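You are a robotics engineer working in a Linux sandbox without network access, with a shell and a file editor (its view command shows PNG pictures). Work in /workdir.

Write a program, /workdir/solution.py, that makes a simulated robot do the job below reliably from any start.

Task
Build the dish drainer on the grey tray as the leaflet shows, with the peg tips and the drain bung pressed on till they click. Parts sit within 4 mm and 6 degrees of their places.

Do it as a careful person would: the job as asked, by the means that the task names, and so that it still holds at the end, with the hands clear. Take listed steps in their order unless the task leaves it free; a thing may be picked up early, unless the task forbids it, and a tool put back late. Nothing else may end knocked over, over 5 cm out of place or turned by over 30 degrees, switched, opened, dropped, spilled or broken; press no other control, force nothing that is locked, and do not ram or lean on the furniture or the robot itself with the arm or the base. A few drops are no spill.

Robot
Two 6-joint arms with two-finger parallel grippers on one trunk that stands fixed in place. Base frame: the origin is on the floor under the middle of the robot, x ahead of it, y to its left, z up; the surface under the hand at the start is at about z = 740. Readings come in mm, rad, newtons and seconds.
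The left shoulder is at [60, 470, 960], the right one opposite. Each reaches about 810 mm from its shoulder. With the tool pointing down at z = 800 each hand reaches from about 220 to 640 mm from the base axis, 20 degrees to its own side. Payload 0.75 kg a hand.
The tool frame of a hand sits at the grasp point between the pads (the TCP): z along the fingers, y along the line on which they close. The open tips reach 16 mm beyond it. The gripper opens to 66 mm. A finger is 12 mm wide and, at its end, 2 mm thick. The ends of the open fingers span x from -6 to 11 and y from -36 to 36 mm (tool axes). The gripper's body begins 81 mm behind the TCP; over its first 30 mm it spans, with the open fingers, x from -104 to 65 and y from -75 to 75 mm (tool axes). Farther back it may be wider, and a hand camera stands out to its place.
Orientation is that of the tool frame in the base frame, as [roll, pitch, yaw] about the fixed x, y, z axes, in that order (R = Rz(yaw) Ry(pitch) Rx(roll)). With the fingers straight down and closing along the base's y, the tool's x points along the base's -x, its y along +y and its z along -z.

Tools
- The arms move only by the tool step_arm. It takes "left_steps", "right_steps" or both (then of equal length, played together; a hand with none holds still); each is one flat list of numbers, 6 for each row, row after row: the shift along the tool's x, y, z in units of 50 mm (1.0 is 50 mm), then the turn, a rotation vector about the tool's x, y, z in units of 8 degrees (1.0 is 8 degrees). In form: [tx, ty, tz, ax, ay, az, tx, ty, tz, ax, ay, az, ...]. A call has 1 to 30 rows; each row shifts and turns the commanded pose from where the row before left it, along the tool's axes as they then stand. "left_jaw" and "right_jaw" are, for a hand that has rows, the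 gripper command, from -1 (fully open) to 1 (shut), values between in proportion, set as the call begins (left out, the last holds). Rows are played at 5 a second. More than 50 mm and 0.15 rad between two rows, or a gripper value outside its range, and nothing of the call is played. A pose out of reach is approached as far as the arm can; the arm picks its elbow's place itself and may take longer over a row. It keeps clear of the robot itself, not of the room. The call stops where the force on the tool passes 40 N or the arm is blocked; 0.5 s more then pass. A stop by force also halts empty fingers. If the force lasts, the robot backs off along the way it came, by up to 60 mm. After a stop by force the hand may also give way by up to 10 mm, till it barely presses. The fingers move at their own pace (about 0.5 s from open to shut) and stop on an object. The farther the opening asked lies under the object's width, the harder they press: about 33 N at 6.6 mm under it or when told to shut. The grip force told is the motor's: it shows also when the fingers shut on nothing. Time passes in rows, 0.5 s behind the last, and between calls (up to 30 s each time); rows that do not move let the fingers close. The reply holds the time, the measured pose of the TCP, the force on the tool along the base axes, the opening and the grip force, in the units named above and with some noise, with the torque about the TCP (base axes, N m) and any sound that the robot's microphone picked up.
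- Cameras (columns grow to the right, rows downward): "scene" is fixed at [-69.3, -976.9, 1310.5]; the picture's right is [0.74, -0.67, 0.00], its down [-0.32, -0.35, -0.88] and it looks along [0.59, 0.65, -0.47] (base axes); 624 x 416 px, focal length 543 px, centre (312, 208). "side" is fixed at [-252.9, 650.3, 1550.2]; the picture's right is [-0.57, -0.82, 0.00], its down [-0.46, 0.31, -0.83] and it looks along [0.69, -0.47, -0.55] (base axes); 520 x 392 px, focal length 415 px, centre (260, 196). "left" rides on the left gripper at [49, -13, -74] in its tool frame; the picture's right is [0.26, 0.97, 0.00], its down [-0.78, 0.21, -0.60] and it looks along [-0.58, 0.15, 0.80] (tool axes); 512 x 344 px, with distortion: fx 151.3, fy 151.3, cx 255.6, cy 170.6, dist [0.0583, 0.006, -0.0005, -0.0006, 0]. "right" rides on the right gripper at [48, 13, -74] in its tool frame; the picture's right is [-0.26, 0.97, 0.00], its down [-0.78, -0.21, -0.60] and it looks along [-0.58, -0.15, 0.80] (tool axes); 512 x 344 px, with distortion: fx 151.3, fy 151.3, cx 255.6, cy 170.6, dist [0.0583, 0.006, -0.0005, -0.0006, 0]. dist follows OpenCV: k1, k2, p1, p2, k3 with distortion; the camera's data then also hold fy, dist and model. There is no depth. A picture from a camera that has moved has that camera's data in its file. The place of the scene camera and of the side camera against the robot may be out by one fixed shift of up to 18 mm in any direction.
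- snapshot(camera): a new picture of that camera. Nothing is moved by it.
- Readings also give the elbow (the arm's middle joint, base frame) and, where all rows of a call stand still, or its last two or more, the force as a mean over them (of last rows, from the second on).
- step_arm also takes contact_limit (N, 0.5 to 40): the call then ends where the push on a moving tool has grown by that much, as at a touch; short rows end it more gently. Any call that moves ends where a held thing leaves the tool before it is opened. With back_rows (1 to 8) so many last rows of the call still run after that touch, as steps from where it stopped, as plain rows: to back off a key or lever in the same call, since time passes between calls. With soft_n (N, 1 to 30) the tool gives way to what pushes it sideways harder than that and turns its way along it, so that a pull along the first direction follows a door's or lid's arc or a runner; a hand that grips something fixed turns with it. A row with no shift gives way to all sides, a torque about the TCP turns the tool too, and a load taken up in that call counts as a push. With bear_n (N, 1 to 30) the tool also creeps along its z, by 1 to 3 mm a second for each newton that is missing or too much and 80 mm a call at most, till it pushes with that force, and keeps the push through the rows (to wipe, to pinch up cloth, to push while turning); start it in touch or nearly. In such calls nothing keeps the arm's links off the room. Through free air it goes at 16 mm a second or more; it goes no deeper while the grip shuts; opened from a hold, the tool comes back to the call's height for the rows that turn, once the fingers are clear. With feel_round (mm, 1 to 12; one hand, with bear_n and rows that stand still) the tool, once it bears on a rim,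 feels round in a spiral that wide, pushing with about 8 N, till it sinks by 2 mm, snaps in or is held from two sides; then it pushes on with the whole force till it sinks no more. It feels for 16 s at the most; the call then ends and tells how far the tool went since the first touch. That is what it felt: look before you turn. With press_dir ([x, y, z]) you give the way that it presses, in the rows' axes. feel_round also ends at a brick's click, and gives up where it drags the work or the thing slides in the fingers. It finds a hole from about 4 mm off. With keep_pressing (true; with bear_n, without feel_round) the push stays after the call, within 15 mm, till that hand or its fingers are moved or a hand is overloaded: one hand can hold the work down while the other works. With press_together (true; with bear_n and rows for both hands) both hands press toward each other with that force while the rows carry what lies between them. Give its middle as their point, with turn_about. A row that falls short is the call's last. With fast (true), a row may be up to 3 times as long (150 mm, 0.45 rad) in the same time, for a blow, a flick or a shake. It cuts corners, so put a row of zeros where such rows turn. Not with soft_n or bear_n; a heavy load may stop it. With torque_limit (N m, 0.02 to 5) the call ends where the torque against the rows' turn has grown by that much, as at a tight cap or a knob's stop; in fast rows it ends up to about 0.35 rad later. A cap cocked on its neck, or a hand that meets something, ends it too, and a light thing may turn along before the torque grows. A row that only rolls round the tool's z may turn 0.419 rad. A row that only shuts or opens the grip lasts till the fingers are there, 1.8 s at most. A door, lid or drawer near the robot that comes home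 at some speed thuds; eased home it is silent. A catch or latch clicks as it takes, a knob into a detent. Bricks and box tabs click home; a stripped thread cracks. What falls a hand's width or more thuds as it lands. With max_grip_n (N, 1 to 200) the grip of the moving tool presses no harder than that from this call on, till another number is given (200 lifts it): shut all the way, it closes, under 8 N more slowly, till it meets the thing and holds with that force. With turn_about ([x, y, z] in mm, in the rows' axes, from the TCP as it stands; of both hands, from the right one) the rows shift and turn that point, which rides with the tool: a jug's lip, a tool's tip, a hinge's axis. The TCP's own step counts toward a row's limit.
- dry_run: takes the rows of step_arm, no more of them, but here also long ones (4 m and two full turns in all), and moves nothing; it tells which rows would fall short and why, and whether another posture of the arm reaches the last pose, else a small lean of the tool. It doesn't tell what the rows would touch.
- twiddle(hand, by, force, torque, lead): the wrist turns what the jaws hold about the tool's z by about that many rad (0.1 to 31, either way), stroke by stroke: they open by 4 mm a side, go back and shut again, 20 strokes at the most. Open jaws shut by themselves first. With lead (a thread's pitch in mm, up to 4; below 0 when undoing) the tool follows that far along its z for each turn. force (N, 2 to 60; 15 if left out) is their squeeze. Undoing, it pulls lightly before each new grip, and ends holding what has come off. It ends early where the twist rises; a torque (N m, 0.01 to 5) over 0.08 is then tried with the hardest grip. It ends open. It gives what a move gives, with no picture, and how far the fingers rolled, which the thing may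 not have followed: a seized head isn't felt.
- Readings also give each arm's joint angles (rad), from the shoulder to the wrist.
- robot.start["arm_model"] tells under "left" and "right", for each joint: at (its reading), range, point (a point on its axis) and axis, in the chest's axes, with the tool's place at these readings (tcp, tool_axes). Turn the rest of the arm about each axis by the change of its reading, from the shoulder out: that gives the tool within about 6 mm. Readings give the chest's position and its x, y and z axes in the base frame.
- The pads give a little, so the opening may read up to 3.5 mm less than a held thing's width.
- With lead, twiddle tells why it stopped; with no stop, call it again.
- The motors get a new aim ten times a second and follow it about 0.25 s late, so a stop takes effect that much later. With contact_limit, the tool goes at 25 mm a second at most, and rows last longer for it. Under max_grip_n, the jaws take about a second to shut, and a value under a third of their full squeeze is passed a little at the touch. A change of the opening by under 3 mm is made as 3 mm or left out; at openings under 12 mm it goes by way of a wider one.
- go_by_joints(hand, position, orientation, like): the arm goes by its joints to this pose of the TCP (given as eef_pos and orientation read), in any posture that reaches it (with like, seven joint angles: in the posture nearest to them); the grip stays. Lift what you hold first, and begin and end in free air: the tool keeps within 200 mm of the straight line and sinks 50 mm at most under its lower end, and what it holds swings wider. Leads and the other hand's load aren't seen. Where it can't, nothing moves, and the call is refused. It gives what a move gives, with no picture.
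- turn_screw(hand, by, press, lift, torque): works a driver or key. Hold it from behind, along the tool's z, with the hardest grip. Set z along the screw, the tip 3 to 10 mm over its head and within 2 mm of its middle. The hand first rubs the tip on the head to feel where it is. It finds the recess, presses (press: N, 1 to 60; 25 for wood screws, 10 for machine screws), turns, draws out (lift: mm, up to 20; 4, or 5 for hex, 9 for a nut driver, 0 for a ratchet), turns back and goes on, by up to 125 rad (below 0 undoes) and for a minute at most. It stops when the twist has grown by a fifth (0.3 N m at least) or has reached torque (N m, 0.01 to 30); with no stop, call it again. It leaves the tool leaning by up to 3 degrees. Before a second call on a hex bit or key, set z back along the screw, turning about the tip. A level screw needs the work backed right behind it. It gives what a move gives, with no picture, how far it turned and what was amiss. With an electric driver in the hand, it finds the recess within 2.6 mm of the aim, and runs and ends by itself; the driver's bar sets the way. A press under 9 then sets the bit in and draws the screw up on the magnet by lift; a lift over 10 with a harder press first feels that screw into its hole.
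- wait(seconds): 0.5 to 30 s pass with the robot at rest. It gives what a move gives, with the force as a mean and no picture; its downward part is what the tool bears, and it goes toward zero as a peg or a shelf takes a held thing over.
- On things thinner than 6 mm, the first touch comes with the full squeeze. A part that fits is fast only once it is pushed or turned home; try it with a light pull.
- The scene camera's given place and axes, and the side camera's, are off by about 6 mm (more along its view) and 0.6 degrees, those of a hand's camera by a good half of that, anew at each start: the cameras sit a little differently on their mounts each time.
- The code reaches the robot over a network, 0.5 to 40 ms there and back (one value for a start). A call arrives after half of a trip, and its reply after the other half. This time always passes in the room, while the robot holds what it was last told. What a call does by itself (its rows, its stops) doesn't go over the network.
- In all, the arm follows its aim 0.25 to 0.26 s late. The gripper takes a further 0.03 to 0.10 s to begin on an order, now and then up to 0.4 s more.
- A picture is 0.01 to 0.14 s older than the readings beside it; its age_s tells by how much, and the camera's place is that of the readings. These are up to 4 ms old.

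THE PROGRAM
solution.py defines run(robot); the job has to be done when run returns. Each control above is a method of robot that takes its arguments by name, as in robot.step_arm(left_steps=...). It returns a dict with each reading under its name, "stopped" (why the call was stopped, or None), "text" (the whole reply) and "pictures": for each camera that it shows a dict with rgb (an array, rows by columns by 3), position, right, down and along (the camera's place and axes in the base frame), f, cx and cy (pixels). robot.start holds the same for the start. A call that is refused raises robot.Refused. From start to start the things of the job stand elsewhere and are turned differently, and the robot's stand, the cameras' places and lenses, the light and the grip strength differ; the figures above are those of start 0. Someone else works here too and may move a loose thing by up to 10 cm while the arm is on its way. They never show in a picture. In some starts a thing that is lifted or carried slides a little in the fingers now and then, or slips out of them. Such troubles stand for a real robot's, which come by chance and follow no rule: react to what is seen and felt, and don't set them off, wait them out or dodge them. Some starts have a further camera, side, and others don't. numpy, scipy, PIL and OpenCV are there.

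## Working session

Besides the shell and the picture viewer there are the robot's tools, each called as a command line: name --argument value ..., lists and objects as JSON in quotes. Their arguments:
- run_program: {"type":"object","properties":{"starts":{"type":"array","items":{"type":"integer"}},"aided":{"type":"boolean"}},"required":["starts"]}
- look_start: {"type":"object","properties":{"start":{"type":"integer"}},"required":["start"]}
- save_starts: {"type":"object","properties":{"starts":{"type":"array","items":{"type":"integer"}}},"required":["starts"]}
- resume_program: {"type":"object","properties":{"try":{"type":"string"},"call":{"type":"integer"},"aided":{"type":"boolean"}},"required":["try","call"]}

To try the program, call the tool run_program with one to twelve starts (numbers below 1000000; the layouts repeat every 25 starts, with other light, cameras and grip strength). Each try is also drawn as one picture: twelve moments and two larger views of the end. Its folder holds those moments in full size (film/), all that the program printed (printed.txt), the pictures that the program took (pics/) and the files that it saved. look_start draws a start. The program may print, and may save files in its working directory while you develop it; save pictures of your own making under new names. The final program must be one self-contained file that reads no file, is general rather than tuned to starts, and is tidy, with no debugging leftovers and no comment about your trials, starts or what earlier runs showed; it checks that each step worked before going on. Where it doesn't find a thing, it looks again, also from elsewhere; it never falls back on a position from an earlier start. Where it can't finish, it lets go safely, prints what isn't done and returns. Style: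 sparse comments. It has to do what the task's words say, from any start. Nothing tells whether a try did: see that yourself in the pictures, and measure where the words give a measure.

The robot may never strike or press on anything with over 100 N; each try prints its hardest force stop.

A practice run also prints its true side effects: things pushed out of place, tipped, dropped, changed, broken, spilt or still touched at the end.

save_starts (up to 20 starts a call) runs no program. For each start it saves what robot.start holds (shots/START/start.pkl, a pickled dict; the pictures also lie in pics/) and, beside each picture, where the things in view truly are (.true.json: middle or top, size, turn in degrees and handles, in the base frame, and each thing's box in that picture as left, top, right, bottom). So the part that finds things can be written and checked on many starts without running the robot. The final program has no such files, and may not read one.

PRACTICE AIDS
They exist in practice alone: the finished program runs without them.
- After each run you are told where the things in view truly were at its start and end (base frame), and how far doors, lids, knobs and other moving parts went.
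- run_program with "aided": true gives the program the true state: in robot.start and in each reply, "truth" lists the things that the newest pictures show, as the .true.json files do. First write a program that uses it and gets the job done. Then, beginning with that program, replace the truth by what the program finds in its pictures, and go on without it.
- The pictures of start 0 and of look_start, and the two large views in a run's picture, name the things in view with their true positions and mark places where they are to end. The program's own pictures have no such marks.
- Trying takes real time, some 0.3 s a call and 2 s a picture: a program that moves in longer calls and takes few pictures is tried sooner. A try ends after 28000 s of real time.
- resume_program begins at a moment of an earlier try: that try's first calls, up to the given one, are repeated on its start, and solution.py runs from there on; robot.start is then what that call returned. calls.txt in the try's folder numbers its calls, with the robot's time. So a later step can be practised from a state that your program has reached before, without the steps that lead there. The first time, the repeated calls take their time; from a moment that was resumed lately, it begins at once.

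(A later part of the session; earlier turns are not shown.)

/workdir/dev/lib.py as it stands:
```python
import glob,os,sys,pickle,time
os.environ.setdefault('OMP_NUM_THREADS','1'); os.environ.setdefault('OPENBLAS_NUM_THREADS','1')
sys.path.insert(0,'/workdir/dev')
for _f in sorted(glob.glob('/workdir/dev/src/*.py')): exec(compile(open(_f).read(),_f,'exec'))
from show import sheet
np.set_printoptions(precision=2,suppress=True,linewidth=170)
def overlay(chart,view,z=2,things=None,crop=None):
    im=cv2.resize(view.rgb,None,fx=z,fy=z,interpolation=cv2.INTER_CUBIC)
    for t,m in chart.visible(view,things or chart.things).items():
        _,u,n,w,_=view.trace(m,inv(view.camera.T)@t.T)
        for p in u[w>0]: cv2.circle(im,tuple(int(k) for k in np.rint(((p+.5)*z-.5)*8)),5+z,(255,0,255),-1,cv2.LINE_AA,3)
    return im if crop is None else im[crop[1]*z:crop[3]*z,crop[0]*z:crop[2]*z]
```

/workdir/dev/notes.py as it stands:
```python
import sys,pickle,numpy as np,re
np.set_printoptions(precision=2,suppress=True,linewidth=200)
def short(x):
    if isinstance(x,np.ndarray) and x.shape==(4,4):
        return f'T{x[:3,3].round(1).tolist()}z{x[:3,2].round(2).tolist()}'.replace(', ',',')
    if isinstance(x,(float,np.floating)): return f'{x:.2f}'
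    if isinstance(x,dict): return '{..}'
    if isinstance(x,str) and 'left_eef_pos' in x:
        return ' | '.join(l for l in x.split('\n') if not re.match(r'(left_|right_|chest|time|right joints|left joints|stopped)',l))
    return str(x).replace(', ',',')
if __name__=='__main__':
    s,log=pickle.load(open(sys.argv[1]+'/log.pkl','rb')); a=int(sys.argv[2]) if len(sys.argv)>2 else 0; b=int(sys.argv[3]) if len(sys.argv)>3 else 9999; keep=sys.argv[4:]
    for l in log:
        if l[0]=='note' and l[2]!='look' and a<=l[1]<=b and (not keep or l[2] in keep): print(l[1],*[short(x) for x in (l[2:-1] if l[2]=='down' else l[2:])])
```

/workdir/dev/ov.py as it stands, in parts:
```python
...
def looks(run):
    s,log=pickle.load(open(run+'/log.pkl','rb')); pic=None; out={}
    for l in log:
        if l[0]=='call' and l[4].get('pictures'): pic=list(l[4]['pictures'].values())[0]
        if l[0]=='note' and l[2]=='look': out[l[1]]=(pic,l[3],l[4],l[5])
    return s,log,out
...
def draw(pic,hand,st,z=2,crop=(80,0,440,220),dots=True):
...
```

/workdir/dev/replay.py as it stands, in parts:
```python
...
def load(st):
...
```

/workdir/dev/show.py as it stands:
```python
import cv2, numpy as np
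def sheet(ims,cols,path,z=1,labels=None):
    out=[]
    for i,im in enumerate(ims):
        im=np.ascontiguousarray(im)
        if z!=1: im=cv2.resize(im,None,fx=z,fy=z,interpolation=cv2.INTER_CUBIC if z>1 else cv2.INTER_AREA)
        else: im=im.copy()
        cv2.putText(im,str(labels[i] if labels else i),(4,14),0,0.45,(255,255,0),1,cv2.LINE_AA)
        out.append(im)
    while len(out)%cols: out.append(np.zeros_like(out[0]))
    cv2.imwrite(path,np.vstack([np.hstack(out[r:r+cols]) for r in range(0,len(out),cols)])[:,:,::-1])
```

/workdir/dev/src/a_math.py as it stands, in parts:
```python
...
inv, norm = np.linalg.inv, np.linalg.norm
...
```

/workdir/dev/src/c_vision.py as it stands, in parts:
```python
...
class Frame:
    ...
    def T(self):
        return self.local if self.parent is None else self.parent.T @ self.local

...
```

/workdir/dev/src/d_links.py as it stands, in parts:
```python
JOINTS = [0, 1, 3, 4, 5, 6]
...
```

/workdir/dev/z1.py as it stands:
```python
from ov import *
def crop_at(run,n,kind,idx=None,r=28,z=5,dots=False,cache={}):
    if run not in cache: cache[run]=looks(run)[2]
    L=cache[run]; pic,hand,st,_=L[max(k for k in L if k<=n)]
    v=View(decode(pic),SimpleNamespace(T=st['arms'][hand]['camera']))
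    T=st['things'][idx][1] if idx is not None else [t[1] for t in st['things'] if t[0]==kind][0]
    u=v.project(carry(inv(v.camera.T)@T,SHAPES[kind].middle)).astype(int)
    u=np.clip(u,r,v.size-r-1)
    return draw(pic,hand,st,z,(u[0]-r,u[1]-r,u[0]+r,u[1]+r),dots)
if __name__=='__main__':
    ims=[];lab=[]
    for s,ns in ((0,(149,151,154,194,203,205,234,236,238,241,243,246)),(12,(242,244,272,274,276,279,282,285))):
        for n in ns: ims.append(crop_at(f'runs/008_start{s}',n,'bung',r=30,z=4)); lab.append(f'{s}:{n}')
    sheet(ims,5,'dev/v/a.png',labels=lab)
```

```bash
cd /workdir; for s in 4 8 18; do echo == $s; python dev/notes.py runs/010_start$s 0 9999 hook | cut -c1-140; done
```

```text
== 4
127 hook 15 1.50 -1.60 145 True [-2.96 -1.91  3.31] [-3.24 -1.96  1.77] [ 1.12 -0.79 -3.95] [ 2.27  0.57 -7.6 ] [ 2.27  0.57 -7.6 ]
141 hook 10 1.50 0 -80 True [-2.3   0.27  3.22] [-2.88 -0.93 -4.38] [-1.52 -2.99 -9.98] [  2.17  -4.06 -13.1 ] [  2.17  -4.06 -13.1 ]
154 hook 15 3 0 55 True [-3.16  0.11  3.08] [-3.85  0.49 -0.09] [ 4.03  1.05 -1.15] [ 3.83  4.19 -5.51] [ 3.83  4.19 -5.51]
165 hook 20 2 0.90 144 False [-3.44  0.52  3.78] [-4.67 -0.55  3.35] [ 2.14 -1.32 -0.92] [ 0.99 -2.3  -1.11] [-1.17 -2.21 -0.88]
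181 hook 15 1.50 0 -36 False [-0.17  2.05 16.84] [-1.34  1.23  0.4 ] [ 4.65  2.95 13.52] [ 2.19  0.36 -1.  ] [ 2.27  0.54 -1.3 ]
195 hook 15 1.50 0 144 True [-2.7   0.44  3.57] [-2.13 -0.87 -3.7 ] [-0.15 -0.21 -7.65] [  2.97   0.21 -12.92] [  2.97   0.21 -12.92]
233 hook 15 3 1.60 -119 True [-2.98  1.39  3.08] [-2.83  1.32  0.81] [ 4.43  0.12 -4.08] [ 5.59 -0.07 -8.35] [ 5.59 -0.07 -8.35]
244 hook 20 2 -1.60 16 False [-3.56 -1.49  3.72] [-3.77 -1.51  0.94] [ 1.77 -2.2   1.09] [ 1.74 -2.32  0.97] [ 1.99 -2.46  0.69]
256 hook 15 1.50 0 151 True [-2.46 -0.12  2.95] [-2.79 -0.43  1.21] [-0.13  0.02 -2.49] [ 1.9   0.62 -6.56] [ 1.9   0.62 -6.56]
267 hook 10 1.50 0 -74 True [-2.12  0.22  3.53] [-2.33 -0.62  0.38] [ 1.25 -2.19 -3.22] [ 1.44 -2.97 -6.54] [ 1.44 -2.97 -6.54]
301 hook 15 3 0.90 115 True [-3.14  0.51  3.92] [-3.57 -0.99  0.51] [ 5.55  2.39 -4.67] [ 4.72  1.99 -8.72] [ 4.72  1.99 -8.72]
313 hook 20 2 -0.90 -65 True [-3.51 -1.02  3.63] [-3.25 -0.7  -3.31] [ 0.89  1.92 -4.62] [  3.03  -1.82 -10.73] [  3.03  -1.82 -10.73]
327 hook 15 1.50 0 -21 True [-3.59 -0.34  3.43] [-1.46  0.4   1.75] [ 1.87 -0.45 -1.97] [ 0.77 -0.98 -4.96] [ 0.77 -0.98 -4.96]
337 hook 10 1.50 1.60 114 True [-2.1   1.66  2.84] [-2.77  0.87  1.32] [ 3.12  2.73 -3.55] [ 1.93  1.8  -7.61] [ 1.93  1.8  -7.61]
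== 8
113 hook 10 1.50 0 96 True [-2.62 -0.15  3.03] [-2.17  0.13  0.09] [ 2.59  2.65 -6.69] [ 3.17  0.61 -9.  ] [ 3.17  0.61 -9.  ]
123 hook 15 3 1.60 -39 True [-3.04  1.62  3.19] [-3.71  1.66  1.19] [ 2.36 -0.71 -2.55] [ 1.05 -2.99 -5.55] [ 1.05 -2.99 -5.55]
133 hook 20 2 -1.60 140 True [-3.37 -1.99  3.55] [-3.57 -1.78  2.08] [-0.77 -0.18 -1.29] [ 3.12  0.78 -9.1 ] [ 3.12  0.78 -9.1 ]
149 hook 15 1.50 0 50 False [-8.91  5.34  0.59] [-7.92  3.81  0.09] [-5.75  2.51 -0.5 ] [ 0.88 -0.23 -0.99] [ 1.28 -1.33 -1.27]
162 hook 15 1.50 0 -130 False [-2.75  0.07  3.19] [-2.51 -0.11  1.28] [-2.17  0.29  0.96] [ 0.52  1.62 -0.31] [-1.08  3.14 -0.67]
174 hook 15 1.50 0 -40 True [-2.61  0.09  3.87] [-2.23  0.68  1.84] [ 0.49  1.3  -1.58] [-0.82 -1.5  -5.41] [-0.82 -1.5  -5.41]
212 hook 20 2 -0.90 -168 True [-3.76 -0.75  3.28] [-4.38 -1.65  0.86] [ 2.79  2.15 -4.62] [  3.2    1.59 -10.08] [  3.2    1.59 -10.08]
222 hook 15 1.50 0 -33 True [-3.24  0.46  3.2 ] [-2.93  0.8   0.78] [ 0.83  0.77 -2.61] [ 0.31 -1.28 -6.64] [ 0.31 -1.28 -6.64]
236 hook 10 1.50 1.60 102 True [-2.87  1.55  4.05] [-2.32  2.03  0.81] [-1.23  1.73  0.49] [ 1.19  1.91 -7.29] [ 1.19  1.91 -7.29]
247 hook 15 3 -1.60 -123 False [-3.34 -1.64  3.71] [-4.02 -1.15  1.82] [ 2.09 -0.22 -1.43] [ 3.59  3.42 -1.54] [ 1.61  3.59 -1.33]
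260 hook 15 1.50 0 12 True [-2.75  0.04  3.37] [-2.29  1.    1.34] [2.7  0.68 0.09] [ 0.37  1.04 -3.08] [ 0.9   0.92 -6.86]
307 hook 15 1.50 0 154 True [-3.31 -0.32  2.95] [-1.71  0.09 -3.27] [-0.58  0.47 -5.83] [  1.52   1.63 -12.1 ] [  1.52   1.63 -12.1 ]
319 hook 10 1.50 0.90 -71 True [-3.01  0.7   3.29] [-1.37  2.72  1.76] [0.48 3.77 1.57] [ 1.09 -1.67 -6.39] [ 1.09 -1.67 -6.39]
335 hook 15 3 -0.90 64 True [-3.4  -0.77  3.26] [-2.8   0.64 -4.38] [-0.17  0.98 -5.85] [  1.69   2.6  -12.05] [  1.69   2.6  -12.05]
350 hook 20 2 0 -161 True [-3.43  0.21  3.77] [-4.82  0.35  0.13] [ 2.3  -2.52 -6.38] [  1.57   0.42 -10.22] [  1.57   0.42 -10.22]
== 18
131 hook 10 1.50 0 90 True [-2.72  0.33  3.62] [-2.15  0.11 -3.42] [ 1.37  2.65 -8.52] [  2.39   1.48 -11.14] [  2.39   1.48 -11.14]
143 hook 15 3 1.60 -135 True [-2.63  1.51  2.94] [-2.95  1.13 -3.32] [ 4.34 -0.33 -8.84] [  4.36   0.19 -10.23] [  4.36   0.19 -10.23]
159 hook 20 2 -1.60 0 True [-3.8  -0.84  3.46] [-3.38 -0.5  -3.06] [ 5.07 -0.85 -6.57] [ 0.82  0.14 -8.8 ] [ 0.82  0.14 -8.8 ]
171 hook 15 1.50 0 135 True [-2.91 -0.09  3.9 ] [-2.29 -0.11 -3.98] [ 0.43  1.29 -8.02] [  1.58  -1.13 -11.57] [  1.58  -1.13 -11.57]
203 hook 10 1.50 0 -81 True [-2.74 -0.27  3.48] [-3.7  -0.25 -3.91] [-2.78 -1.26 -8.28] [  1.11  -1.47 -11.36] [  1.11  -1.47 -11.36]
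215 hook 15 3 0.90 54 True [-2.7   1.07  3.52] [-2.3   1.31 -3.4 ] [-0.17  3.38 -7.06] [ 1.54  1.09 -9.58] [ 1.54  1.09 -9.58]
230 hook 20 2 -0.90 -171 True [-3.6  -0.17  4.17] [-3.86 -1.92  0.45] [ 3.46 -2.66 -4.65] [ 2.32  0.71 -7.67] [ 2.32  0.71 -7.67]
241 hook 15 1.50 0 -36 True [-3.42  0.09  3.42] [-3.32  1.17 -0.39] [ 1.91  1.5  -3.05] [ 1.18 -0.66 -5.97] [ 1.18 -0.66 -5.97]
271 hook 10 1.50 1.60 113 True [-2.4   1.9   3.46] [-2.37  1.61  0.96] [0.87 1.46 0.15] [ 1.81  0.07 -4.68] [ 1.81  0.07 -4.68]
281 hook 15 3 -1.60 -112 True [-3.5  -1.77  3.38] [-3.18 -0.94  1.42] [ 1.43  0.17 -0.37] [ 3.71 -0.68 -7.  ] [ 3.71 -0.68 -7.  ]
291 hook 20 2 0 158 True [-3.29 -0.35  3.38] [-3.04 -0.77  1.54] [ 5.42  0.29 -2.51] [ 2.35  0.98 -5.4 ] [ 2.35  0.98 -5.4 ]
304 hook 15 1.50 0 158 False [-3.09 -0.08  3.78] [-2.89 -0.92  2.33] [-1.89 -1.04  2.2 ] [-0.8  -1.02  2.54] [-1.29 -1.79  2.36]
315 hook 15 1.50 0 -67 False [-2.99 -0.11  3.43] [-3.12  0.79  1.21] [-0.85  2.35  1.11] [ 1.26  1.49 -1.03] [ 0.61  2.04 -0.92]
325 hook 15 1.50 0 68 True [-2.8   0.31  3.36] [-2.9   0.91  1.25] [ 0.94  3.52 -2.62] [-0.06  1.74 -6.27] [-0.06  1.74 -6.27]
```

```bash
cd /workdir; for s in 1 6 12 17; do echo == $s; python dev/notes.py runs/010_start$s 40 9999 hook setback released find error rechecked| sed 's/np.float64//g; s/\([0-9]\.[0-9][0-9]\)[0-9]*/\1/g' | cut -c1-140; done
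```

```text
== 1
43 find tray 14 0.90 T[480.8,-209.0,745.2]z[0.0,0.0,1.0] 2
43 find cup 15 1.06 T[642.6,-564.7,749.0]z[-0.0,0.0,1.0] 16
43 find strainer 16 0.97 T[326.7,-566.0,750.7]z[0.0,-0.0,1.0] 16
43 find peg rail 17 1.06 T[478.7,-497.9,748.9]z[0.0,0.0,1.0] 16
43 find hoop rail 18 1.15 T[474.6,-383.9,749.7]z[0.0,0.0,1.0] 16
43 find hoop rail 19 1.08 T[476.3,-439.1,750.3]z[0.0,0.0,1.0] 16
43 find tip 20 1.11 T[359.8,16.8,750.8]z[-0.0,0.0,1.0] 16
43 find tip 21 1.06 T[345.1,230.8,750.8]z[-0.0,-0.0,1.0] 16
43 find tip 22 1.04 T[306.4,141.5,751.5]z[-0.0,0.0,1.0] 16
43 find bung 23 0.78 T[316.8,-509.0,747.7]z[0.05,0.08,1.0] 16
47 find bung 23 0.98 T[315.8,-505.5,749.6]z[0.02,-0.05,1.0] 2
67 setback the hoop rail is not where it was
77 find hoop rail 18 0.66 T[473.6,-383.7,750.9]z[0.0,0.0,1.0] 3
81 find hoop rail 18 0.91 T[472.9,-382.6,752.1]z[0.03,-0.04,1.0] 2
225 setback the peg rail did not go in
297 setback the tray is not where it was
305 find tray 14 0.95 T[465.9,-220.3,745.8]z[-0.0,0.0,1.0] 3
308 setback the peg rail slipped out
316 find peg rail 17 0.94 T[480.2,-140.3,755.1]z[0.0,-0.0,1.0] 3
415 setback the peg rail did not go in
== 6
69 released peg rail [ 0.41  0.52 -1.37] 0.83 True
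97 hook 20 2 1.60 -125 True [-3.28  1.58  4.18] [-3.09  1.57  1.01] [ 2.43  1.29 -4.13] [ 2.84 -0.11 -9.27] [ 2.84 -0.11 -9.27]
109 hook 15 1.50 -1.60 145 True [-2.78 -1.44  3.56] [-2.46 -1.58 -4.8 ] [-1.46 -0.9  -8.05] [  2.14   0.74 -14.19] [  2.14   0.74 -14.19]
121 hook 10 1.50 0 -80 True [-2.2  -0.19  3.4 ] [-2.79 -0.07 -4.62] [-1.51 -0.74 -8.99] [  0.73  -2.02 -14.27] [  0.73  -2.02 -14.27]
131 hook 15 3 0 55 True [-3.09  0.41  3.6 ] [-2.35  0.03  1.85] [ 7.23  0.64 -1.07] [ 0.7   2.11 -6.61] [ 0.7   2.11 -6.61]
137 released peg [-0.05  0.68 -2.85] 0.53 True
158 setback the tray is not where it was
170 find tray 14 1.06 T[430.5,-70.6,747.8]z[-0.0,0.0,1.0] 3
179 setback the tray is not where it was
191 find tray 14 0.95 T[430.8,-70.3,747.9]z[0.0,-0.0,1.0] 3
196 setback the tray is not where it was
207 find tray 14 1.07 T[431.1,-70.7,750.0]z[0.01,-0.0,1.0] 3
226 hook 10 1.50 0 -122 True [-2.49  1.52  6.28] [-3.15  2.44  6.13] [ 0.77 -0.49 -1.94] [  3.17  -2.27 -10.7 ] [  3.17  -2.27 -10.7 ]
242 hook 15 3 1.60 103 True [-2.09  1.86  2.33] [-0.75  1.38 -2.45] [ 1.    1.51 -3.83] [  5.6    3.27 -13.15] [  5.6    3.27 -13.15]
253 hook 20 2 -1.60 -122 False [-3.23 -1.44  5.64] [-4.58  0.19  5.49] [ 2.99 -0.24  0.48] [1.13 3.5  3.17] [-0.59  4.94  3.27]
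254 error Traceback (most recent call last):
  File "solution.py",line 1937,in run
    try: w.build()
         ~~~~~~~^^
  File "solution.py",line 1823,in build
    self.attempt(step)
    ~~~~~~~~~~~~^^^^^^
  File "solution.py",line 1786,in attempt
    return self.fit_in(arm,thing,step)
           ~~~~~~~~~~~^^^^^^^^^^^^^^^^^^
  File "solution.py",line 1790,in fit_in
    tool = self.lower(arm,thing,lambda: self.seat(step),step.travel)
  File "solution.py",line 1927,in lower
    self.glide(arm,raised(arm.T,22),5)
    ~~~~~~~~~~^^^^^^^^^^^^^^^^^^^^^^^^
  File "solution.py",line 1421,in glide
    self.checked(arm,arm.follow(arm.line(arm.T,T,step)))
                      ~~~~~~~~~~^^^^^^^^^^^^^^^^^^^^^^^^^^
  File "solution.py",line 957,in follow
    return self.play(np.array(aims + aims[-1:] * rest),opening,**options)
           ~~~~~~~~~^^^^^^^^^^^^^^^^^^^^^^^^^^^^^^^^^^^^^^^^^^^^^^^^^^^^^^^
  File "solution.py",line 944,in play
    reply = self.world.call('step_arm',**{self.hand + '_steps': rows.ravel().tolist()},**options)
  File "solution.py",line 1056,in call
    reply = getattr(self.robot,tool)(**arguments)
  File "solution.py",line 1848,in f
    try: r=getattr(s.r,name)(**k)
           ~~~~~~~~~~~~~~~~~^^^^^
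           ~~~~~~~~~~~~^^
Refused: row 1 steps farther than a row can; nothing moved

== 12
43 find bung 23 0.93 T[345.0,-654.8,752.9]z[0.03,0.04,1.0] 2
153 released peg rail [ 0.05 -1.32 -0.96] 0.86 True
178 hook 15 3 0 -34 True [-3.16 -0.14  3.29] [-3.11  0.5  -0.41] [ 6.12  1.2  -3.24] [ 2.47 -1.03 -6.02] [ 2.47 -1.03 -6.02]
191 hook 20 2 0.90 101 True [-3.45  0.84  2.91] [-2.38  0.07 -0.39] [ 3.12  1.45 -5.38] [ 2.8   0.99 -9.14] [ 2.8   0.99 -9.14]
204 hook 15 1.50 -0.90 -79 True [-2.8  -1.05  4.19] [-2.51 -0.19  0.15] [ 1.75 -4.05 -5.93] [ 2.66 -1.58 -6.67] [ 2.66 -1.58 -6.67]
216 hook 10 1.50 0 101 True [-2.26  0.42  3.62] [-1.74  0.03 -3.13] [ 1.84  1.45 -6.5 ] [  2.31   1.98 -11.08] [  2.31   1.98 -11.08]
222 released peg [ 2.45  1.03 -1.84] 0.59 True
226 rechecked peg [ 2.17  1.38 -0.47] 0.24 2
226 setback the peg does not sit in its place
234 find peg 11 1.04 T[481.1,-55.5,756.6]z[-1.0,-0.0,0.0] 3
261 hook 15 3 1.60 -124 False [-3.03  1.68  3.7 ] [-3.38  2.    2.11] [-0.6   0.63  0.4 ] [ 4.61  3.49 -1.84] [ 2.69  4.85 -1.96]
266 setback the tray is not where it was
276 find tray 14 0.94 T[428.3,-265.1,748.2]z[-0.01,0.01,1.0] 3
292 hook 15 1.50 0 147 False [-3.19  0.13  3.54] [-3.57 -0.15  1.59] [-1.93 -0.47  0.09] [-0.62 -0.37 -0.66] [-2.77 -1.06 -0.85]
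307 hook 10 1.50 0 -77 False [-2.46 -0.21  3.64] [-3.06 -0.78  0.72] [-2.8  -0.43  0.13] [ 3.75  0.43 -0.78] [ 4.41  1.78 -1.11]
323 hook 15 3 0.90 59 False [-3.23  0.08  3.84] [-2.82  1.45  0.5 ] [ 6.31 -0.13  0.1 ] [ 3.77  0.19 -0.71] [ 3.81 -0.86 -0.61]
336 hook 20 2 -0.90 150 False [-3.54 -0.46  3.33] [-4.07 -1.3   1.35] [-0.15 -0.77 -1.07] [-0.43 -0.9  -1.56] [-2.15 -1.34 -1.63]
351 hook 15 1.50 0 -30 False [-3.46 -0.2   2.73] [-3.19 -0.06  1.4 ] [0.97 1.13 1.39] [ 2.01 -0.6  -2.46] [ 3.71  0.1  -2.53]
366 hook 15 1.50 0 -165 False [-3.39  0.57  3.62] [-3.08  0.06  1.51] [-1.47 -1.1  -1.15] [ 2.21 -0.19 -1.82] [ 1.94 -0.18 -2.02]
382 hook 15 1.50 0 61 False [-4.84 -1.14  3.11] [-4.66  0.1  -0.19] [-1.84 -0.9  -1.5 ] [ 0.59 -2.02 -0.46] [ 0.77 -3.   -0.73]
387 setback the tray is not where it was
397 find tray 14 0.97 T[490.5,-260.3,747.7]z[0.0,0.01,1.0] 3
415 hook 15 1.50 0 -27 False [-3.23  0.97  4.09] [-2.63  0.83  3.79] [2.11 1.13 3.89] [ 1.7  -0.39  1.19] [ 3.67 -0.58  0.51]
430 hook 10 1.50 0.90 -72 False [-2.79  1.33  3.17] [-2.49  2.01  2.7 ] [-2.16  2.19  2.2 ] [1.08 0.74 0.35] [1.77 1.69 0.32]
445 hook 15 3 -0.90 -71 False [-3.96 -0.56  3.98] [-3.62 -0.06  2.71] [-2.18 -0.88  2.55] [ 4.99 -2.12 -0.41] [ 5.14 -0.87 -0.77]
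459 hook 20 2 0 110 False [-3.59  0.09  3.88] [-3.23 -1.31  0.3 ] [-2.24 -2.    0.16] [ 2.01 -3.99 -0.28] [-0.14 -4.31 -0.76]
471 hook 15 1.50 0 -160 False [-2.96  0.59  4.24] [-4.7   0.17  0.58] [-2.74 -1.46  0.24] [-3.37 -0.2   0.67] [-3.93 -0.17  0.12]
486 hook 15 1.50 0 110 False [-2.62 -0.16  3.07] [-2.65 -0.87  0.85] [-1.59 -1.12  0.27] [-0.1  -1.59  0.62] [-1.06 -2.51  0.36]
503 hook 15 1.50 0 -25 True [-3.14  0.29  3.97] [-1.73 -0.84 -1.9 ] [ 2.45 -1.4  -2.07] [ 2.72 -3.14 -3.6 ] [ 3.65 -3.27 -4.38]
509 released peg [ 7.45 -4.56 -2.87] 0.62 True
513 rechecked peg [ 8.08 -4.75 -7.35] 0.38 2
513 setback the peg does not sit in its place
540 hook 20 2 0 112 True [-3.17  0.11  2.92] [-3.77  0.48 -0.59] [ 1.43  0.88 -6.89] [  3.17   1.04 -11.71] [  3.17   1.04 -11.71]
552 hook 15 1.50 0.90 -113 True [-3.08  0.36  3.8 ] [-4.75  0.47 -1.35] [-2.75 -0.8  -3.76] [  3.29  -2.28 -10.22] [  3.29  -2.28 -10.22]
567 hook 10 1.50 -0.90 -68 True [-2.53 -0.89  2.93] [-3.22 -0.43 -0.71] [-1.1  -2.95 -7.69] [ 0.1  -1.92 -7.79] [ 0.1  -1.92 -7.79]
579 hook 15 3 0 -68 True [-2.58 -0.07  2.94] [-3.88 -1.   -4.71] [-0.12 -0.39 -8.96] [  4.43  -2.74 -11.18] [  4.43  -2.74 -11.18]
585 released peg [ 1.63  0.08 -0.73] 0.67 True
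606 setback the tray is not where it was
616 find tray 14 1.09 T[529.5,-279.2,750.3]z[-0.0,0.0,1.0] 3
633 hook 15 1.50 -1.60 -16 True [-2.95 -1.32  3.07] [-2.1  -0.63 -1.04] [ 1.09  0.06 -3.8 ] [-0.64 -0.58 -6.98] [-0.64 -0.58 -6.98]
649 hook 10 1.50 0 119 True [-2.13  0.17  2.83] [-1.88 -0.19 -3.63] [ 1.31  0.54 -7.93] [  2.73  -0.25 -11.53] [  2.73  -0.25 -11.53]
661 hook 15 3 0 -106 True [-3.12  0.17  3.47] [-3.07 -0.14 -3.6 ] [ 4.38 -1.39 -8.15] [  5.69  -2.59 -12.64] [  5.69  -2.59 -12.64]
673 hook 20 2 0.90 118 True [-3.24  1.23  2.82] [-2.44  0.81 -4.2 ] [-0.38  1.1  -6.51] [  1.91   0.74 -14.67] [  1.91   0.74 -14.67]
679 released peg [ 0.48  0.63 -0.75] 0.71 True
679 setback no peg can be brought there
681 setback no peg can be brought there
685 setback no peg can be brought there
687 setback no peg can be brought there
689 setback no peg can be brought there
== 17
43 find bung 23 0.86 T[302.3,-651.2,748.2]z[-0.43,0.03,0.9] 2
79 released peg rail [-0.17  0.06 -0.97] 0.86 True
105 hook 20 2 0 149 True [-3.02 -0.21  3.34] [-3.12 -0.33 -3.82] [-1.2   0.04 -6.27] [  3.04   0.65 -12.98] [  3.04   0.65 -12.98]
120 hook 15 1.50 0.90 59 True [-2.94  0.27  3.95] [-2.91  0.42  0.05] [ 2.04 -0.25 -0.57] [ 1.18  0.43 -6.89] [ 1.18  0.43 -6.89]
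133 hook 10 1.50 -0.90 -166 True [-2.25 -1.04  2.94] [-2.63 -2.11  0.39] [ 3.2  -1.52 -5.21] [ 3.2  -0.36 -8.6 ] [ 3.2  -0.36 -8.6 ]
149 hook 15 3 0 104 True [-3.29 -0.43  3.91] [-1.51  0.18 -4.  ] [ 3.31  0.8  -7.86] [  6.45   0.31 -13.92] [  6.45   0.31 -13.92]
155 released peg [ 0.44  3.56 -2.86] 0.49 True
159 rechecked peg [-0.43  2.52  0.93] 0.24 2
159 setback the peg does not sit in its place
167 find peg 11 1.02 T[568.1,-47.6,756.4]z[-1.0,0.01,0.0] 3
194 hook 20 2 1.60 -167 False [-3.76  1.29  3.57] [-4.06  0.84  0.89] [-1.11  0.88 -0.08] [-1.1   1.15 -2.56] [-2.51  0.7  -2.75]
211 hook 15 1.50 -1.60 148 False [-2.86 -2.31  3.84] [-3.38 -2.46 -0.99] [-3.14 -2.63 -1.4 ] [ 1.67 -3.14 -2.75] [ 1.52 -3.1  -2.86]
226 hook 10 1.50 0 -78 False [-2.77 -0.2   2.79] [-4.73 -0.03 -2.81] [-4.61  0.35 -2.92] [ 0.15  1.23 -3.87] [-0.09  1.45 -3.63]
242 hook 15 3 0 56 False [-3.63 -0.84  3.69] [-3.4   0.07 -0.52] [ 4.87 -0.26 -0.6 ] [ 9.9   5.08 -3.52] [ 9.79  4.89 -3.25]
247 setback the peg is not where it was
258 find peg 11 0.74 T[494.3,-45.9,766.0]z[-0.99,-0.01,0.1] 3
262 find peg 11 0.71 T[517.9,-48.2,757.6]z[-1.0,-0.05,0.04] 2
271 setback the peg is not where it was
281 find tray 14 1.08 T[487.5,-209.6,751.0]z[-0.0,-0.0,1.0] 3
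288 find peg 11 0.84 T[427.0,61.6,756.4]z[0.01,-1.0,-0.0] 3
292 find peg 11 0.74 T[486.0,-48.2,761.1]z[-1.0,-0.07,0.0] 2
312 hook 10 1.50 0 100 False [-0.43 -0.07  2.88] [ 0.71 -0.4  -0.67] [ 0.89 -0.56 -0.82] [ 2.9  -3.04 -0.73] [ 2.71 -3.14 -0.72]
326 hook 15 3 1.60 -35 False [-2.74  1.32  3.44] [-2.84  1.38  0.51] [0.26 3.87 0.57] [ 0.76  3.54 -1.68] [ 1.33  3.95 -1.56]
337 hook 20 2 -1.60 100 False [-3.34 -1.36  3.37] [-3.03 -1.43  1.68] [-1.59 -1.7   0.33] [ 3.81 -2.   -0.59] [ 3.   -3.89 -0.7 ]
351 hook 15 1.50 0 55 False [-2.74  0.09  4.19] [-2.47  0.4   0.09] [ 0.36 -0.09 -0.22] [ 3.22  1.01 -0.77] [ 3.43  0.68 -0.59]
364 hook 15 1.50 0 -125 False [-3.32 -0.29  3.61] [-3.5  -0.35  1.47] [-2.83 -2.38 -1.15] [ 2.62  2.19 -1.87] [ 1.88  2.77 -2.03]
377 hook 15 1.50 0 56 False [-3.18 -0.14  4.08] [-2.44 -0.03  1.3 ] [ 0.15 -0.43  0.46] [ 3.72  0.99 -0.33] [ 3.82 -0.64 -0.28]
382 setback the tray is not where it was
392 find tray 14 1.06 T[526.8,-195.0,750.7]z[-0.0,0.0,1.0] 3
399 find peg 11 0.96 T[424.3,133.7,756.4]z[0.04,-1.0,0.0] 3
404 setback the tray is not where it was
414 find tray 14 1.03 T[533.4,-192.6,750.5]z[-0.0,0.0,1.0] 3
```

```bash
cd /workdir; python - <<'E'
import sys; sys.path.insert(0,'dev')
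from ov import *
ims=[];lab=[]
for st,rng in ((12,(195,223)),(17,(125,156))):
    s,log,L=looks(f'runs/010_start{st}')
    ns=[n for n in L if rng[0]<=n<=rng[1]]
    print(st,[(n,round(L[n][2]['things'][11][2],2),round(L[n][2]['things'][14][2],2),round(L[n][2]['things'][17][2],2)) for n in ns])
    for n in ns[-3:]: ims.append(draw(*L[n][:3],crop=(130,20,390,220))); lab.append(f'{st}:{n}')
sheet(ims,3,'dev/v/a.png',labels=lab)
E
python dev/notes.py runs/010_start12 216 222; python dev/notes.py runs/010_start17 149 155
```

```text
12 [(196, np.float64(0.62), np.float64(0.69), np.float64(0.66)), (209, np.float64(0.54), np.float64(0.72), np.float64(0.73)), (222, np.float64(0.59), np.float64(0.77), np.float64(0.77))]
17 [(125, np.float64(0.63), np.float64(0.83), np.float64(0.78)), (138, np.float64(0.49), np.float64(0.7), np.float64(0.83)), (155, np.float64(0.49), np.float64(0.53), np.float64(0.56))]
216 hook 10 1.50 0 101 True [-2.26  0.42  3.62] [-1.74  0.03 -3.13] [ 1.84  1.45 -6.5 ] [  2.31   1.98 -11.08] [  2.31   1.98 -11.08]
217 down 12 [-0.93  0.17 12.07] [0.6 0.6 3.1]
218 down 6 [-0.65  0.12  6.29] [1.8 1.6 2.4]
219 down 0 [-0.35 -0.02  1.28] [0.7 0.5 5.6]
222 released peg [ 2.45  1.03 -1.84] 0.59 True
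149 hook 15 3 0 104 True [-3.29 -0.43  3.91] [-1.51  0.18 -4.  ] [ 3.31  0.8  -7.86] [  6.45   0.31 -13.92] [  6.45   0.31 -13.92]
150 down 12 [-3.67  4.    9.64] [2.  3.3 3.6]
151 down 6 [-3.11  3.58  5.84] [1.5 1.8 2.3]
152 down 0 [-2.4   3.76  1.23] [1.2 1.5 6.7]
155 released peg [ 0.44  3.56 -2.86] 0.49 True
```

View /workdir/dev/v/a.png

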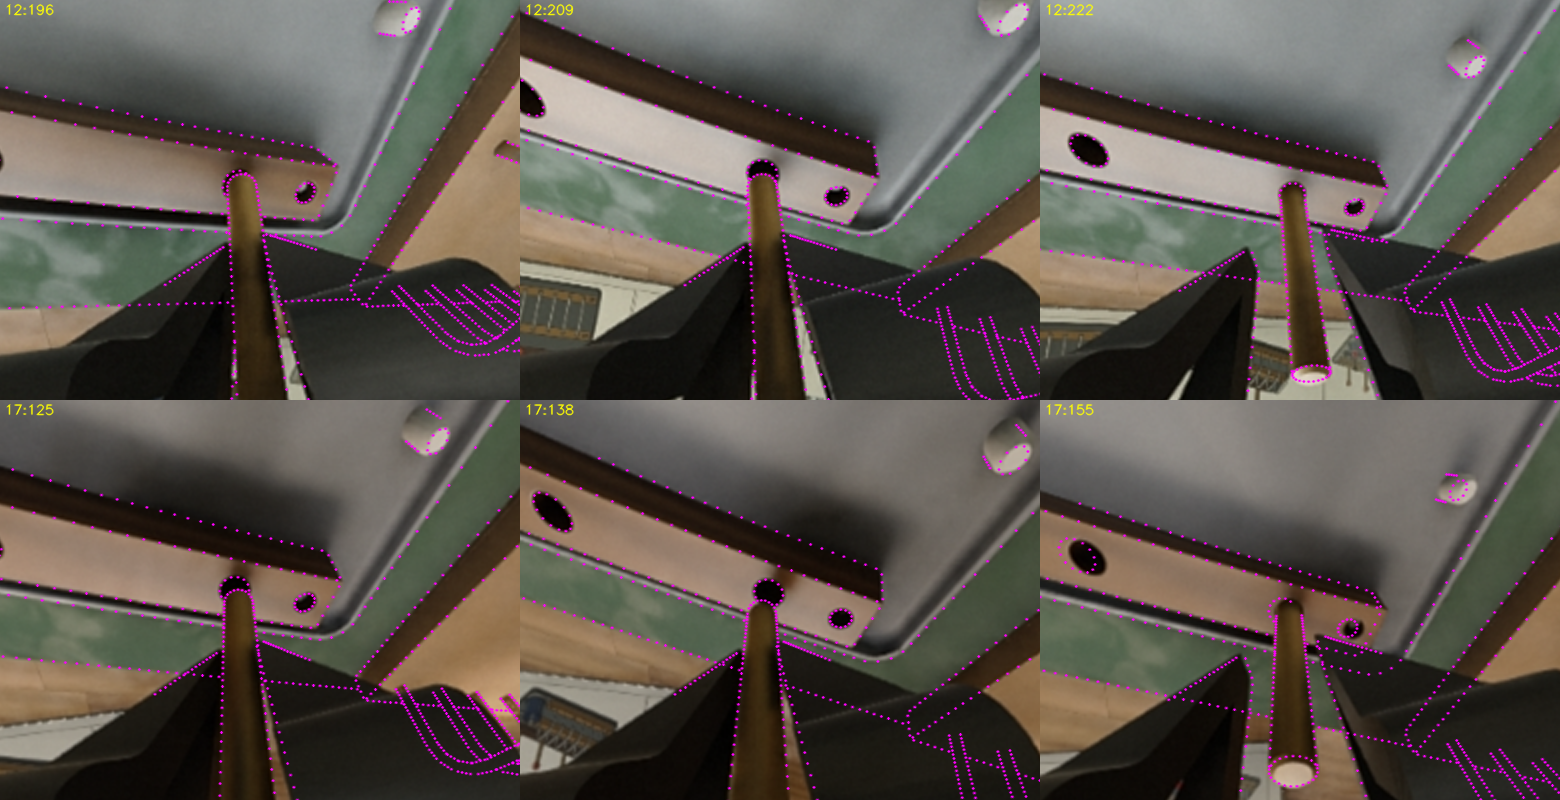

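```bash
cd /workdir; cat > dev/qs.py <<'E'
from lib import *
s,log=pickle.load(open(sys.argv[1]+'/log.pkl','rb')); a,b=int(sys.argv[2]),int(sys.argv[3])
for l in log:
    if l[0]=='call' and a<=l[1]<=b and l[2]!='snapshot':
        h=l[3].get('hand') or ('left' if 'left_steps' in l[3] else 'right'); r=l[4]
        print(l[1],l[2][:4],h[0],np.array(r[h+'_joint angles'])[JOINTS],np.array(l[3]['like'])[JOINTS] if 'like' in l[3] else len(l[3].get(h+'_steps',[]))//6,np.array(r[h+'_eef_pos']).round(1),r[h+'_width'],round(r['time']),r['stopped'] or '')
E
python dev/qs.py runs/010_start4 164 181; python dev/qs.py runs/010_start8 133 146;  python dev/qs.py runs/010_start6 245 255
```

```text
164 step r [ 0.75  0.73  1.34 -0.55  0.71  1.06] 9 [ 536.2 -118.6  829.7] 10.7 278 
165 go_b r [ 0.75  0.73  1.34 -0.56  0.7   1.08] [ 0.75  0.74  1.34 -0.57  0.7   1.08] [ 537.7 -118.6  829.9] 10.7 278 
166 step r [ 0.75  0.7   1.32 -0.53  0.74  1.03] 8 [ 538.3 -117.9  851.4] 10.7 281 
167 step r [ 0.68  0.85  1.   -0.21  1.07  0.73] 10 [ 548.9 -123.3  838.8] 10.7 283 
168 go_b r [ 0.67  0.85  1.   -0.2   1.07  0.73] [ 0.67  0.79  0.99 -0.21  1.07  0.73] [ 549.9 -124.2  840.9] 10.7 284 
169 go_b r [ 0.68  0.85  1.01 -0.21  1.05  0.73] [ 0.68  0.85  1.01 -0.22  1.04  0.74] [ 549.2 -122.4  834.4] 10.7 285 
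171 go_b r [ 0.61  1.22  0.24 -0.01  1.66  0.61] [ 0.61  1.23  0.22 -0.01  1.67  0.61] [ 555.4 -124.   839.6] 10.7 287 
172 go_b r [ 0.62  1.2   0.27 -0.01  1.64  0.6 ] [ 0.62  1.15  0.3  -0.02  1.62  0.6 ] [ 554.3 -122.5  840.9] 10.7 288 
173 go_b r [ 0.62  1.21  0.24 -0.01  1.66  0.6 ] [ 0.61  1.22  0.22 -0.01  1.67  0.61] [ 555.7 -122.3  844.1] 10.7 288 
174 go_b r [ 0.62  1.19  0.33 -0.02  1.59  0.6 ] [ 0.62  1.15  0.32 -0.02  1.6   0.6 ] [ 554.4 -122.6  827.9] 10.7 289 
175 go_b r [ 0.62  1.2   0.29 -0.02  1.64  0.6 ] [ 0.61  1.22  0.22 -0.01  1.67  0.61] [ 553.9 -123.7  837.2] 10.7 290 
176 go_b r [ 0.62  1.22  0.22 -0.02  1.67  0.6 ] [ 0.62  1.16  0.29 -0.02  1.62  0.6 ] [ 555.7 -121.3  844.4] 10.7 291 
177 go_b r [ 0.62  1.2   0.33 -0.02  1.59  0.6 ] [ 0.62  1.14  0.35 -0.02  1.58  0.6 ] [ 554.8 -121.9  828. ] 10.7 292 
178 go_b r [ 0.62  1.18  0.36 -0.02  1.57  0.6 ] [ 0.62  1.13  0.36 -0.02  1.57  0.6 ] [ 554.7 -121.9  827.9] 10.7 292 
179 step r [ 0.62  1.21  0.26 -0.02  1.62  0.59] 7 [ 559.7 -120.5  841.4] 10.7 294 
180 step r [ 0.68  0.84  1.05 -0.2   1.02  0.74] 9 [ 543.9 -122.3  829.2] 10.7 297 
181 go_b r [ 0.68  0.84  1.05 -0.2   1.02  0.74] [ 0.68  0.85  1.05 -0.2   1.01  0.75] [ 543.8 -122.1  828.9] 10.7 297 
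133 step r [ 0.71  0.81  1.19 -0.11  0.69  0.29] 9 [538.8 -74.9 824.3] 10.5 232 
134 step r [ 0.71  0.77  1.18 -0.1   0.73  0.28] 8 [539.  -75.1 847.9] 10.5 234 
135 step r [ 0.79  0.95  0.83 -0.32  1.1   0.35] 10 [541.2 -63.7 842.2] 10.5 237 
136 go_b r [ 0.79  0.95  0.82 -0.32  1.11  0.35] [ 0.78  0.89  0.82 -0.32  1.1   0.35] [542.3 -64.5 844.6] 10.5 237 
137 go_b r [ 0.79  0.95  0.84 -0.32  1.07  0.36] [ 0.79  0.94  0.84 -0.33  1.07  0.36] [540.8 -63.4 836.2] 10.5 238 
139 go_b r [ 0.77  1.15  0.31 -0.23  1.5   0.24] [ 0.77  1.2   0.18 -0.23  1.57  0.23] [544.6 -62.7 870. ] 10.5 240 
140 go_b r [ 0.78  1.22  0.29 -0.24  1.51  0.25] [ 0.78  1.26  0.19 -0.24  1.56  0.24] [539.  -66.6 833.4] 10.5 241 
141 go_b r [ 0.77  1.2   0.28 -0.24  1.52  0.24] [ 0.77  1.2   0.18 -0.23  1.57  0.23] [541.1 -65.8 846.9] 10.5 242 
142 go_b r [ 0.78  1.2   0.32 -0.24  1.5   0.24] [ 0.78  1.27  0.18 -0.24  1.57  0.23] [538.7 -66.8 833.5] 10.5 243 
143 go_b r [ 0.77  1.21  0.27 -0.23  1.53  0.24] [ 0.77  1.2   0.18 -0.23  1.57  0.23] [541.1 -66.4 844.7] 10.5 244 
144 go_b r [ 0.78  1.23  0.27 -0.24  1.52  0.24] [ 0.78  1.27  0.18 -0.24  1.57  0.22] [538.5 -66.6 832.6] 10.5 244 
145 go_b r [ 0.78  1.23  0.27 -0.24  1.52  0.24] [ 0.78  1.28  0.18 -0.24  1.56  0.22] [539.6 -65.8 832.2] 10.5 245 
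146 go_b r [ 0.78  1.23  0.27 -0.25  1.52  0.24] [ 0.78  1.28  0.18 -0.24  1.56  0.23] [539.7 -65.7 832.1] 10.5 246 
245 go_b l [ 1.22  0.99  1.03 -1.41  0.64  1.4 ] [ 1.23  0.94  1.03 -1.42  0.64  1.41] [ 404.9 -139.7  858.2] 10.6 398 
246 go_b l [ 1.22  1.    1.03 -1.44  0.62  1.44] [ 1.22  1.    1.01 -1.44  0.62  1.43] [ 406.8 -140.5  854.1] 10.6 399 
248 go_b l [ 1.22  0.99  1.06 -1.46  0.63  1.45] [ 1.22  0.93  1.07 -1.47  0.63  1.46] [ 406.3 -134.7  851.3] 10.6 401 
249 go_b l [ 1.21  0.99  1.06 -1.47  0.62  1.47] [ 1.21  0.99  1.04 -1.48  0.62  1.48] [ 409.7 -134.4  851.2] 10.6 402 
250 go_b l [ 1.21  1.    1.05 -1.49  0.62  1.49] [ 1.21  1.    1.04 -1.5   0.62  1.5 ] [ 410.6 -135.6  850.8] 10.6 402 
251 step l [ 1.22  0.99  1.07 -1.49  0.62  1.49] 7 [ 403.4 -135.5  846.1] 10.9 404 
252 step l [ 1.11  1.02  0.81 -0.62  0.62  0.78] 9 [ 432.8 -137.3  857.6] 10.6 407 
253 go_b l [ 1.11  1.02  0.82 -0.64  0.61  0.79] [ 1.11  1.03  0.83 -0.64  0.6   0.79] [ 433.6 -138.2  857.5] 10.6 407 
```

```bash
cd /workdir; cat > dev/n.sh <<'E'
#!/bin/bash
python /workdir/dev/notes.py "$@" | sed 's/np.float64//g; s/\([0-9]\.[0-9][0-9]\)[0-9]*/\1/g; s/  */ /g' | cut -c1-${W:-130}
E
chmod +x dev/n.sh; dev/n.sh runs/010_start8 355 9999 near push setback released find error rechecked plan
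```

```text
356 released peg [-0.67 -0.01 0.24] 0.54 True
356 plan tip {..}
376 near (0,0) [-0.26 -0.03 14.24] 0.81
380 push 6 [-1.31 -0.25 4.91] [0.6 0. 8.2] 18.50 
381 push 10 [-3.43 0.13 3.09] [ 0.4 1.1 12.8] 18.50 
382 push 14 [-4.73 -0.97 -1.31] [ 0.9 1. 21.2] 18.50 heard: snap
386 released tip [ 0.56 0.6 -0.76] 0.76 True
386 plan tip {..}
410 near (0,0) [-0.11 -0.28 13.47] 0.72
421 near (0,0) [-0.25 -0.07 13.95] 0.75
434 near ((0.54),(0.84)) [ 1.3 1.16 14.21] 0.75
438 push 6 [-2.16 0.7 4.16] [ 2.3 1.3 10.3] 18.50 
439 push 10 [-2.85 0.11 2.55] [ 2.1 1.6 13. ] 18.50 
440 push 14 [-4.19 -2. -1.56] [ 0.9 1.3 19.1] 18.50 heard: snap
444 released tip [ 1.04 1.15 -0.44] 0.77 True
444 setback no tip can be brought there
446 setback no tip can be brought there
448 setback no tip can be brought there
450 setback no tip can be brought there
452 setback no tip can be brought there
454 plan bung {..}
480 near (0,0) [-1.16 -0.98 9.55] 0.23
485 push 6 [-2.32 4.74 3.05] [ 0.6 2.7 17.1] 11.00 
486 push 10 [-2.29 4.64 2.96] [ 1.3 3.5 19.5] 11.00 
487 push 14 [-2.2 4.73 2.56] [ 1.4 4.6 23.6] 11.00 
488 push 18 [-2.2 4.64 2.46] [-1.4 4. 27.2] 11.00 
489 push 22 [-2.22 4.63 2.16] [ 3.4 4.4 30.4] 11.00 
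490 push 26 [-2.01 4.83 1.76] [ 4.6 7.1 35. ] 11.00 
494 released bung [-1.46 4.8 2.26] 0.21 False
498 rechecked bung [-0.93 3.63 2.88] 0.14 2
498 setback the bung does not sit in its place
506 find bung 23 0.67 T[557.9,-268.4,763.1]z[-0.99,0.1,-0.0] 3
510 find bung 23 0.64 T[511.3,-285.6,758.1]z[0.08,-0.07,0.99] 2
510 find bung 23 0.34 T[505.2,-287.0,750.8]z[0.0,-0.0,1.0] 5
514 find bung 23 0.56 T[511.5,-285.6,761.8]z[-0.93,-0.36,-0.11] 2
514 find bung 23 0.40 T[509.5,-286.5,749.0]z[-0.11,-0.21,0.97] 7
518 find bung 23 0.44 T[499.6,-286.2,763.2]z[0.99,-0.11,0.0] 2
549 find bung 23 0.51 T[512.4,-284.7,759.0]z[-0.05,-0.16,0.99] 24
553 find bung 23 0.58 T[513.8,-283.5,756.8]z[-0.38,-0.3,0.87] 2
553 find bung 23 0.48 T[510.7,-285.7,759.6]z[0.08,-0.09,0.99] 26
557 find bung 23 0.55 T[511.7,-284.0,753.4]z[-0.28,-0.28,0.92] 2
557 find bung 23 0.48 T[510.5,-285.7,760.0]z[-0.02,-0.14,0.99] 28
561 find bung 23 0.59 T[508.9,-285.4,778.0]z[0.0,-0.0,1.0] 2
561 setback no bung can be brought there
563 setback no bung can be brought there
565 setback no bung can be brought there
567 setback no bung can be brought there
569 plan cup {..}
591 near (0,0) [-0.36 -0.13 15.83] 0.68
598 released cup [-0.56 -0.6 0.6 ] 0.69 True
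598 plan strainer {..}
622 near (0,0) [-0.09 -0.21 71.2 ] 0.71
635 released strainer [-0.8 0.59 1.41] 0.80 True
```

```bash
cd /workdir; python - <<'E'
import sys; sys.path.insert(0,'dev')
from ov import *
s,log,L=looks('runs/010_start6')
r=[l for l in log if l[0]=='refused'][0]; print(np.array(r[3]['left_steps']).reshape(-1,6)[:3])
print([l[4]['text'][-300:] for l in log if l[0]=='call' and l[1]==253])
print([l[3] for l in log if l[0]=='call' and l[1]==253])
for n in L:
    if 150<n<255: st=L[n][2]; h=L[n][1]; print(n,h,[(k[:5],round(float(m),2),round(sh)) for i,(k,T,m,sh) in enumerate(st['things']) if sh>8 and i in(4,14,17,11,12,13)],(inv(st['arms'][h]['T'])@st['things'][st['arms'][h]['held']][1])[:3,2:].T.ravel().round(2) if st['arms'][h]['held'] else '')
ims=[draw(*L[n][:3],crop=(100,0,420,220)) for n in (158,179,196)]
s,log,L=looks('runs/010_start8'); ns=[n for n in L if 454<n<499]; print(ns)
sheet(ims,3,'dev/v/a.png')
from z1 import crop_at
sheet([crop_at('runs/010_start8',n,'bung',r=36,z=3,dots=d) for d in (0,1) for n in ns],len(ns)//2+1,'dev/v/b.png',labels=ns*2)
E
```

```text
[[-0.95 -0.04 -0.64  0.14 -0.54 -0.15]
 [-0.06  0.   -0.04  0.   -0.01 -0.  ]
 [-0.07  0.01 -0.06 -0.   -0.   -0.  ]]
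['0]\nright_wrist_torque: [0.0, -0.04, 0.01]\nright_width: 65.9\nright_finger_force: 0.1\nright_joint angles: [-0.01, -0.412, 0.0, 1.962, 0.028, 1.585, 0.04]\nright_elbow: [-5.1, -469.1, 1258.9]\nchest position: [-0.2, 0.2, 960.0]\nchest axes: [[1.0, 0.0, 0.0002], [0.0, 1.0, -0.0001], [-0.0002, 0.0001, 1.0]]']
[{'hand': 'left', 'position': [434.4590405097961, -135.39867865388476, 848.6885270192361], 'orientation': [3.0452550058459575, 0.8391484820627513, 2.3723330728637393], 'like': [1.1123118734583284, 1.0261302996996964, 0.0, 0.8251585089435469, -0.6414403261452638, 0.6037485760009176, 0.7924696623393657]}]
152 left [('bench', 0.72, 76), ('peg', 0.4, 61), ('peg', 0.56, 75), ('tray', 0.42, 59), ('peg r', 0.74, 74)] [-0.71 -0.01 -0.7  48.83 -0.05 60.38]
154 left [('bench', 0.77, 57), ('peg', 0.61, 44), ('peg', 0.56, 75), ('tray', 0.39, 63), ('peg r', 0.78, 105)] [-0.72 -0.   -0.69 48.96 -0.23 59.95]
158 left [('bench', 0.67, 69), ('peg', 0.48, 63), ('peg', 0.54, 75), ('tray', 0.25, 47), ('peg r', 0.76, 108)] [-0.73 -0.   -0.68 48.77 -0.2  59.94]
166 right [('bench', 0.74, 218)] 
168 right [('bench', 0.61, 152), ('peg', 0.36, 15), ('peg', 0.56, 19)] 
170 right [('bench', 0.68, 232), ('peg', 0.6, 54)] 
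173 left [('bench', 0.75, 76), ('peg', 0.51, 64), ('peg', 0.62, 76), ('tray', 0.42, 58), ('peg r', 0.63, 74)] [-0.75  0.   -0.66 48.99 -0.39 59.86]
175 left [('bench', 0.79, 71), ('peg', 0.64, 46), ('peg', 0.64, 76), ('tray', 0.4, 64), ('peg r', 0.74, 109)] [-0.76  0.01 -0.65 48.75 -0.44 59.76]
179 left [('bench', 0.73, 69), ('peg', 0.49, 62), ('peg', 0.58, 75), ('tray', 0.26, 42), ('peg r', 0.75, 110)] [-0.77  0.01 -0.64 48.73 -0.37 59.61]
187 right [('bench', 0.7, 223), ('peg', 0.61, 28)] 
189 right [('bench', 0.63, 147), ('peg', 0.31, 17), ('peg', 0.54, 20)] 
191 right [('bench', 0.73, 184)] 
194 left [('bench', 0.81, 82), ('peg', 0.49, 73), ('peg', 0.56, 76), ('tray', 0.4, 34), ('peg r', 0.85, 67)] [-0.78  0.01 -0.63 48.89 -0.33 59.73]
196 left [('bench', 0.82, 82), ('peg', 0.61, 54), ('peg', 0.51, 76), ('tray', 0.23, 54), ('peg r', 0.77, 120)] [-0.78  0.01 -0.63 48.47 -0.32 59.75]
203 right [('bench', 0.68, 228), ('peg', 0.61, 31)] 
205 right [('bench', 0.66, 166)] 
207 right [('bench', 0.58, 148), ('peg', 0.25, 18), ('peg', 0.57, 20)] 
211 left [('bench', 0.81, 66), ('peg', 0.47, 61), ('peg', 0.58, 76), ('tray', 0.54, 61), ('peg r', 0.67, 68)] [-0.78  0.01 -0.63 48.37 -0.29 59.81]
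213 left [('bench', 0.78, 64), ('peg', 0.61, 36), ('peg', 0.63, 76), ('tray', 0.58, 61), ('peg r', 0.69, 99)] [-0.77  0.01 -0.64 48.03 -0.27 60.3 ]
217 left [('bench', 0.66, 63), ('peg', 0.6, 45), ('peg', 0.55, 76), ('tray', 0.56, 60), ('peg r', 0.57, 101)] [-0.77  0.01 -0.64 47.99 -0.24 60.34]
231 left [('bench', 0.83, 63), ('peg', 0.47, 23), ('peg', 0.62, 76), ('tray', 0.52, 64), ('peg r', 0.73, 101)] [-0.74  0.01 -0.67 48.52 -0.25 62.75]
247 left [('bench', 0.73, 55), ('peg', 0.5, 56), ('peg', 0.5, 75), ('tray', 0.49, 61), ('peg r', 0.72, 95)] [-0.74  0.01 -0.67 48.11 -0.42 62.79]
[456, 458, 460, 465, 467, 469, 472, 494, 496, 498]
```

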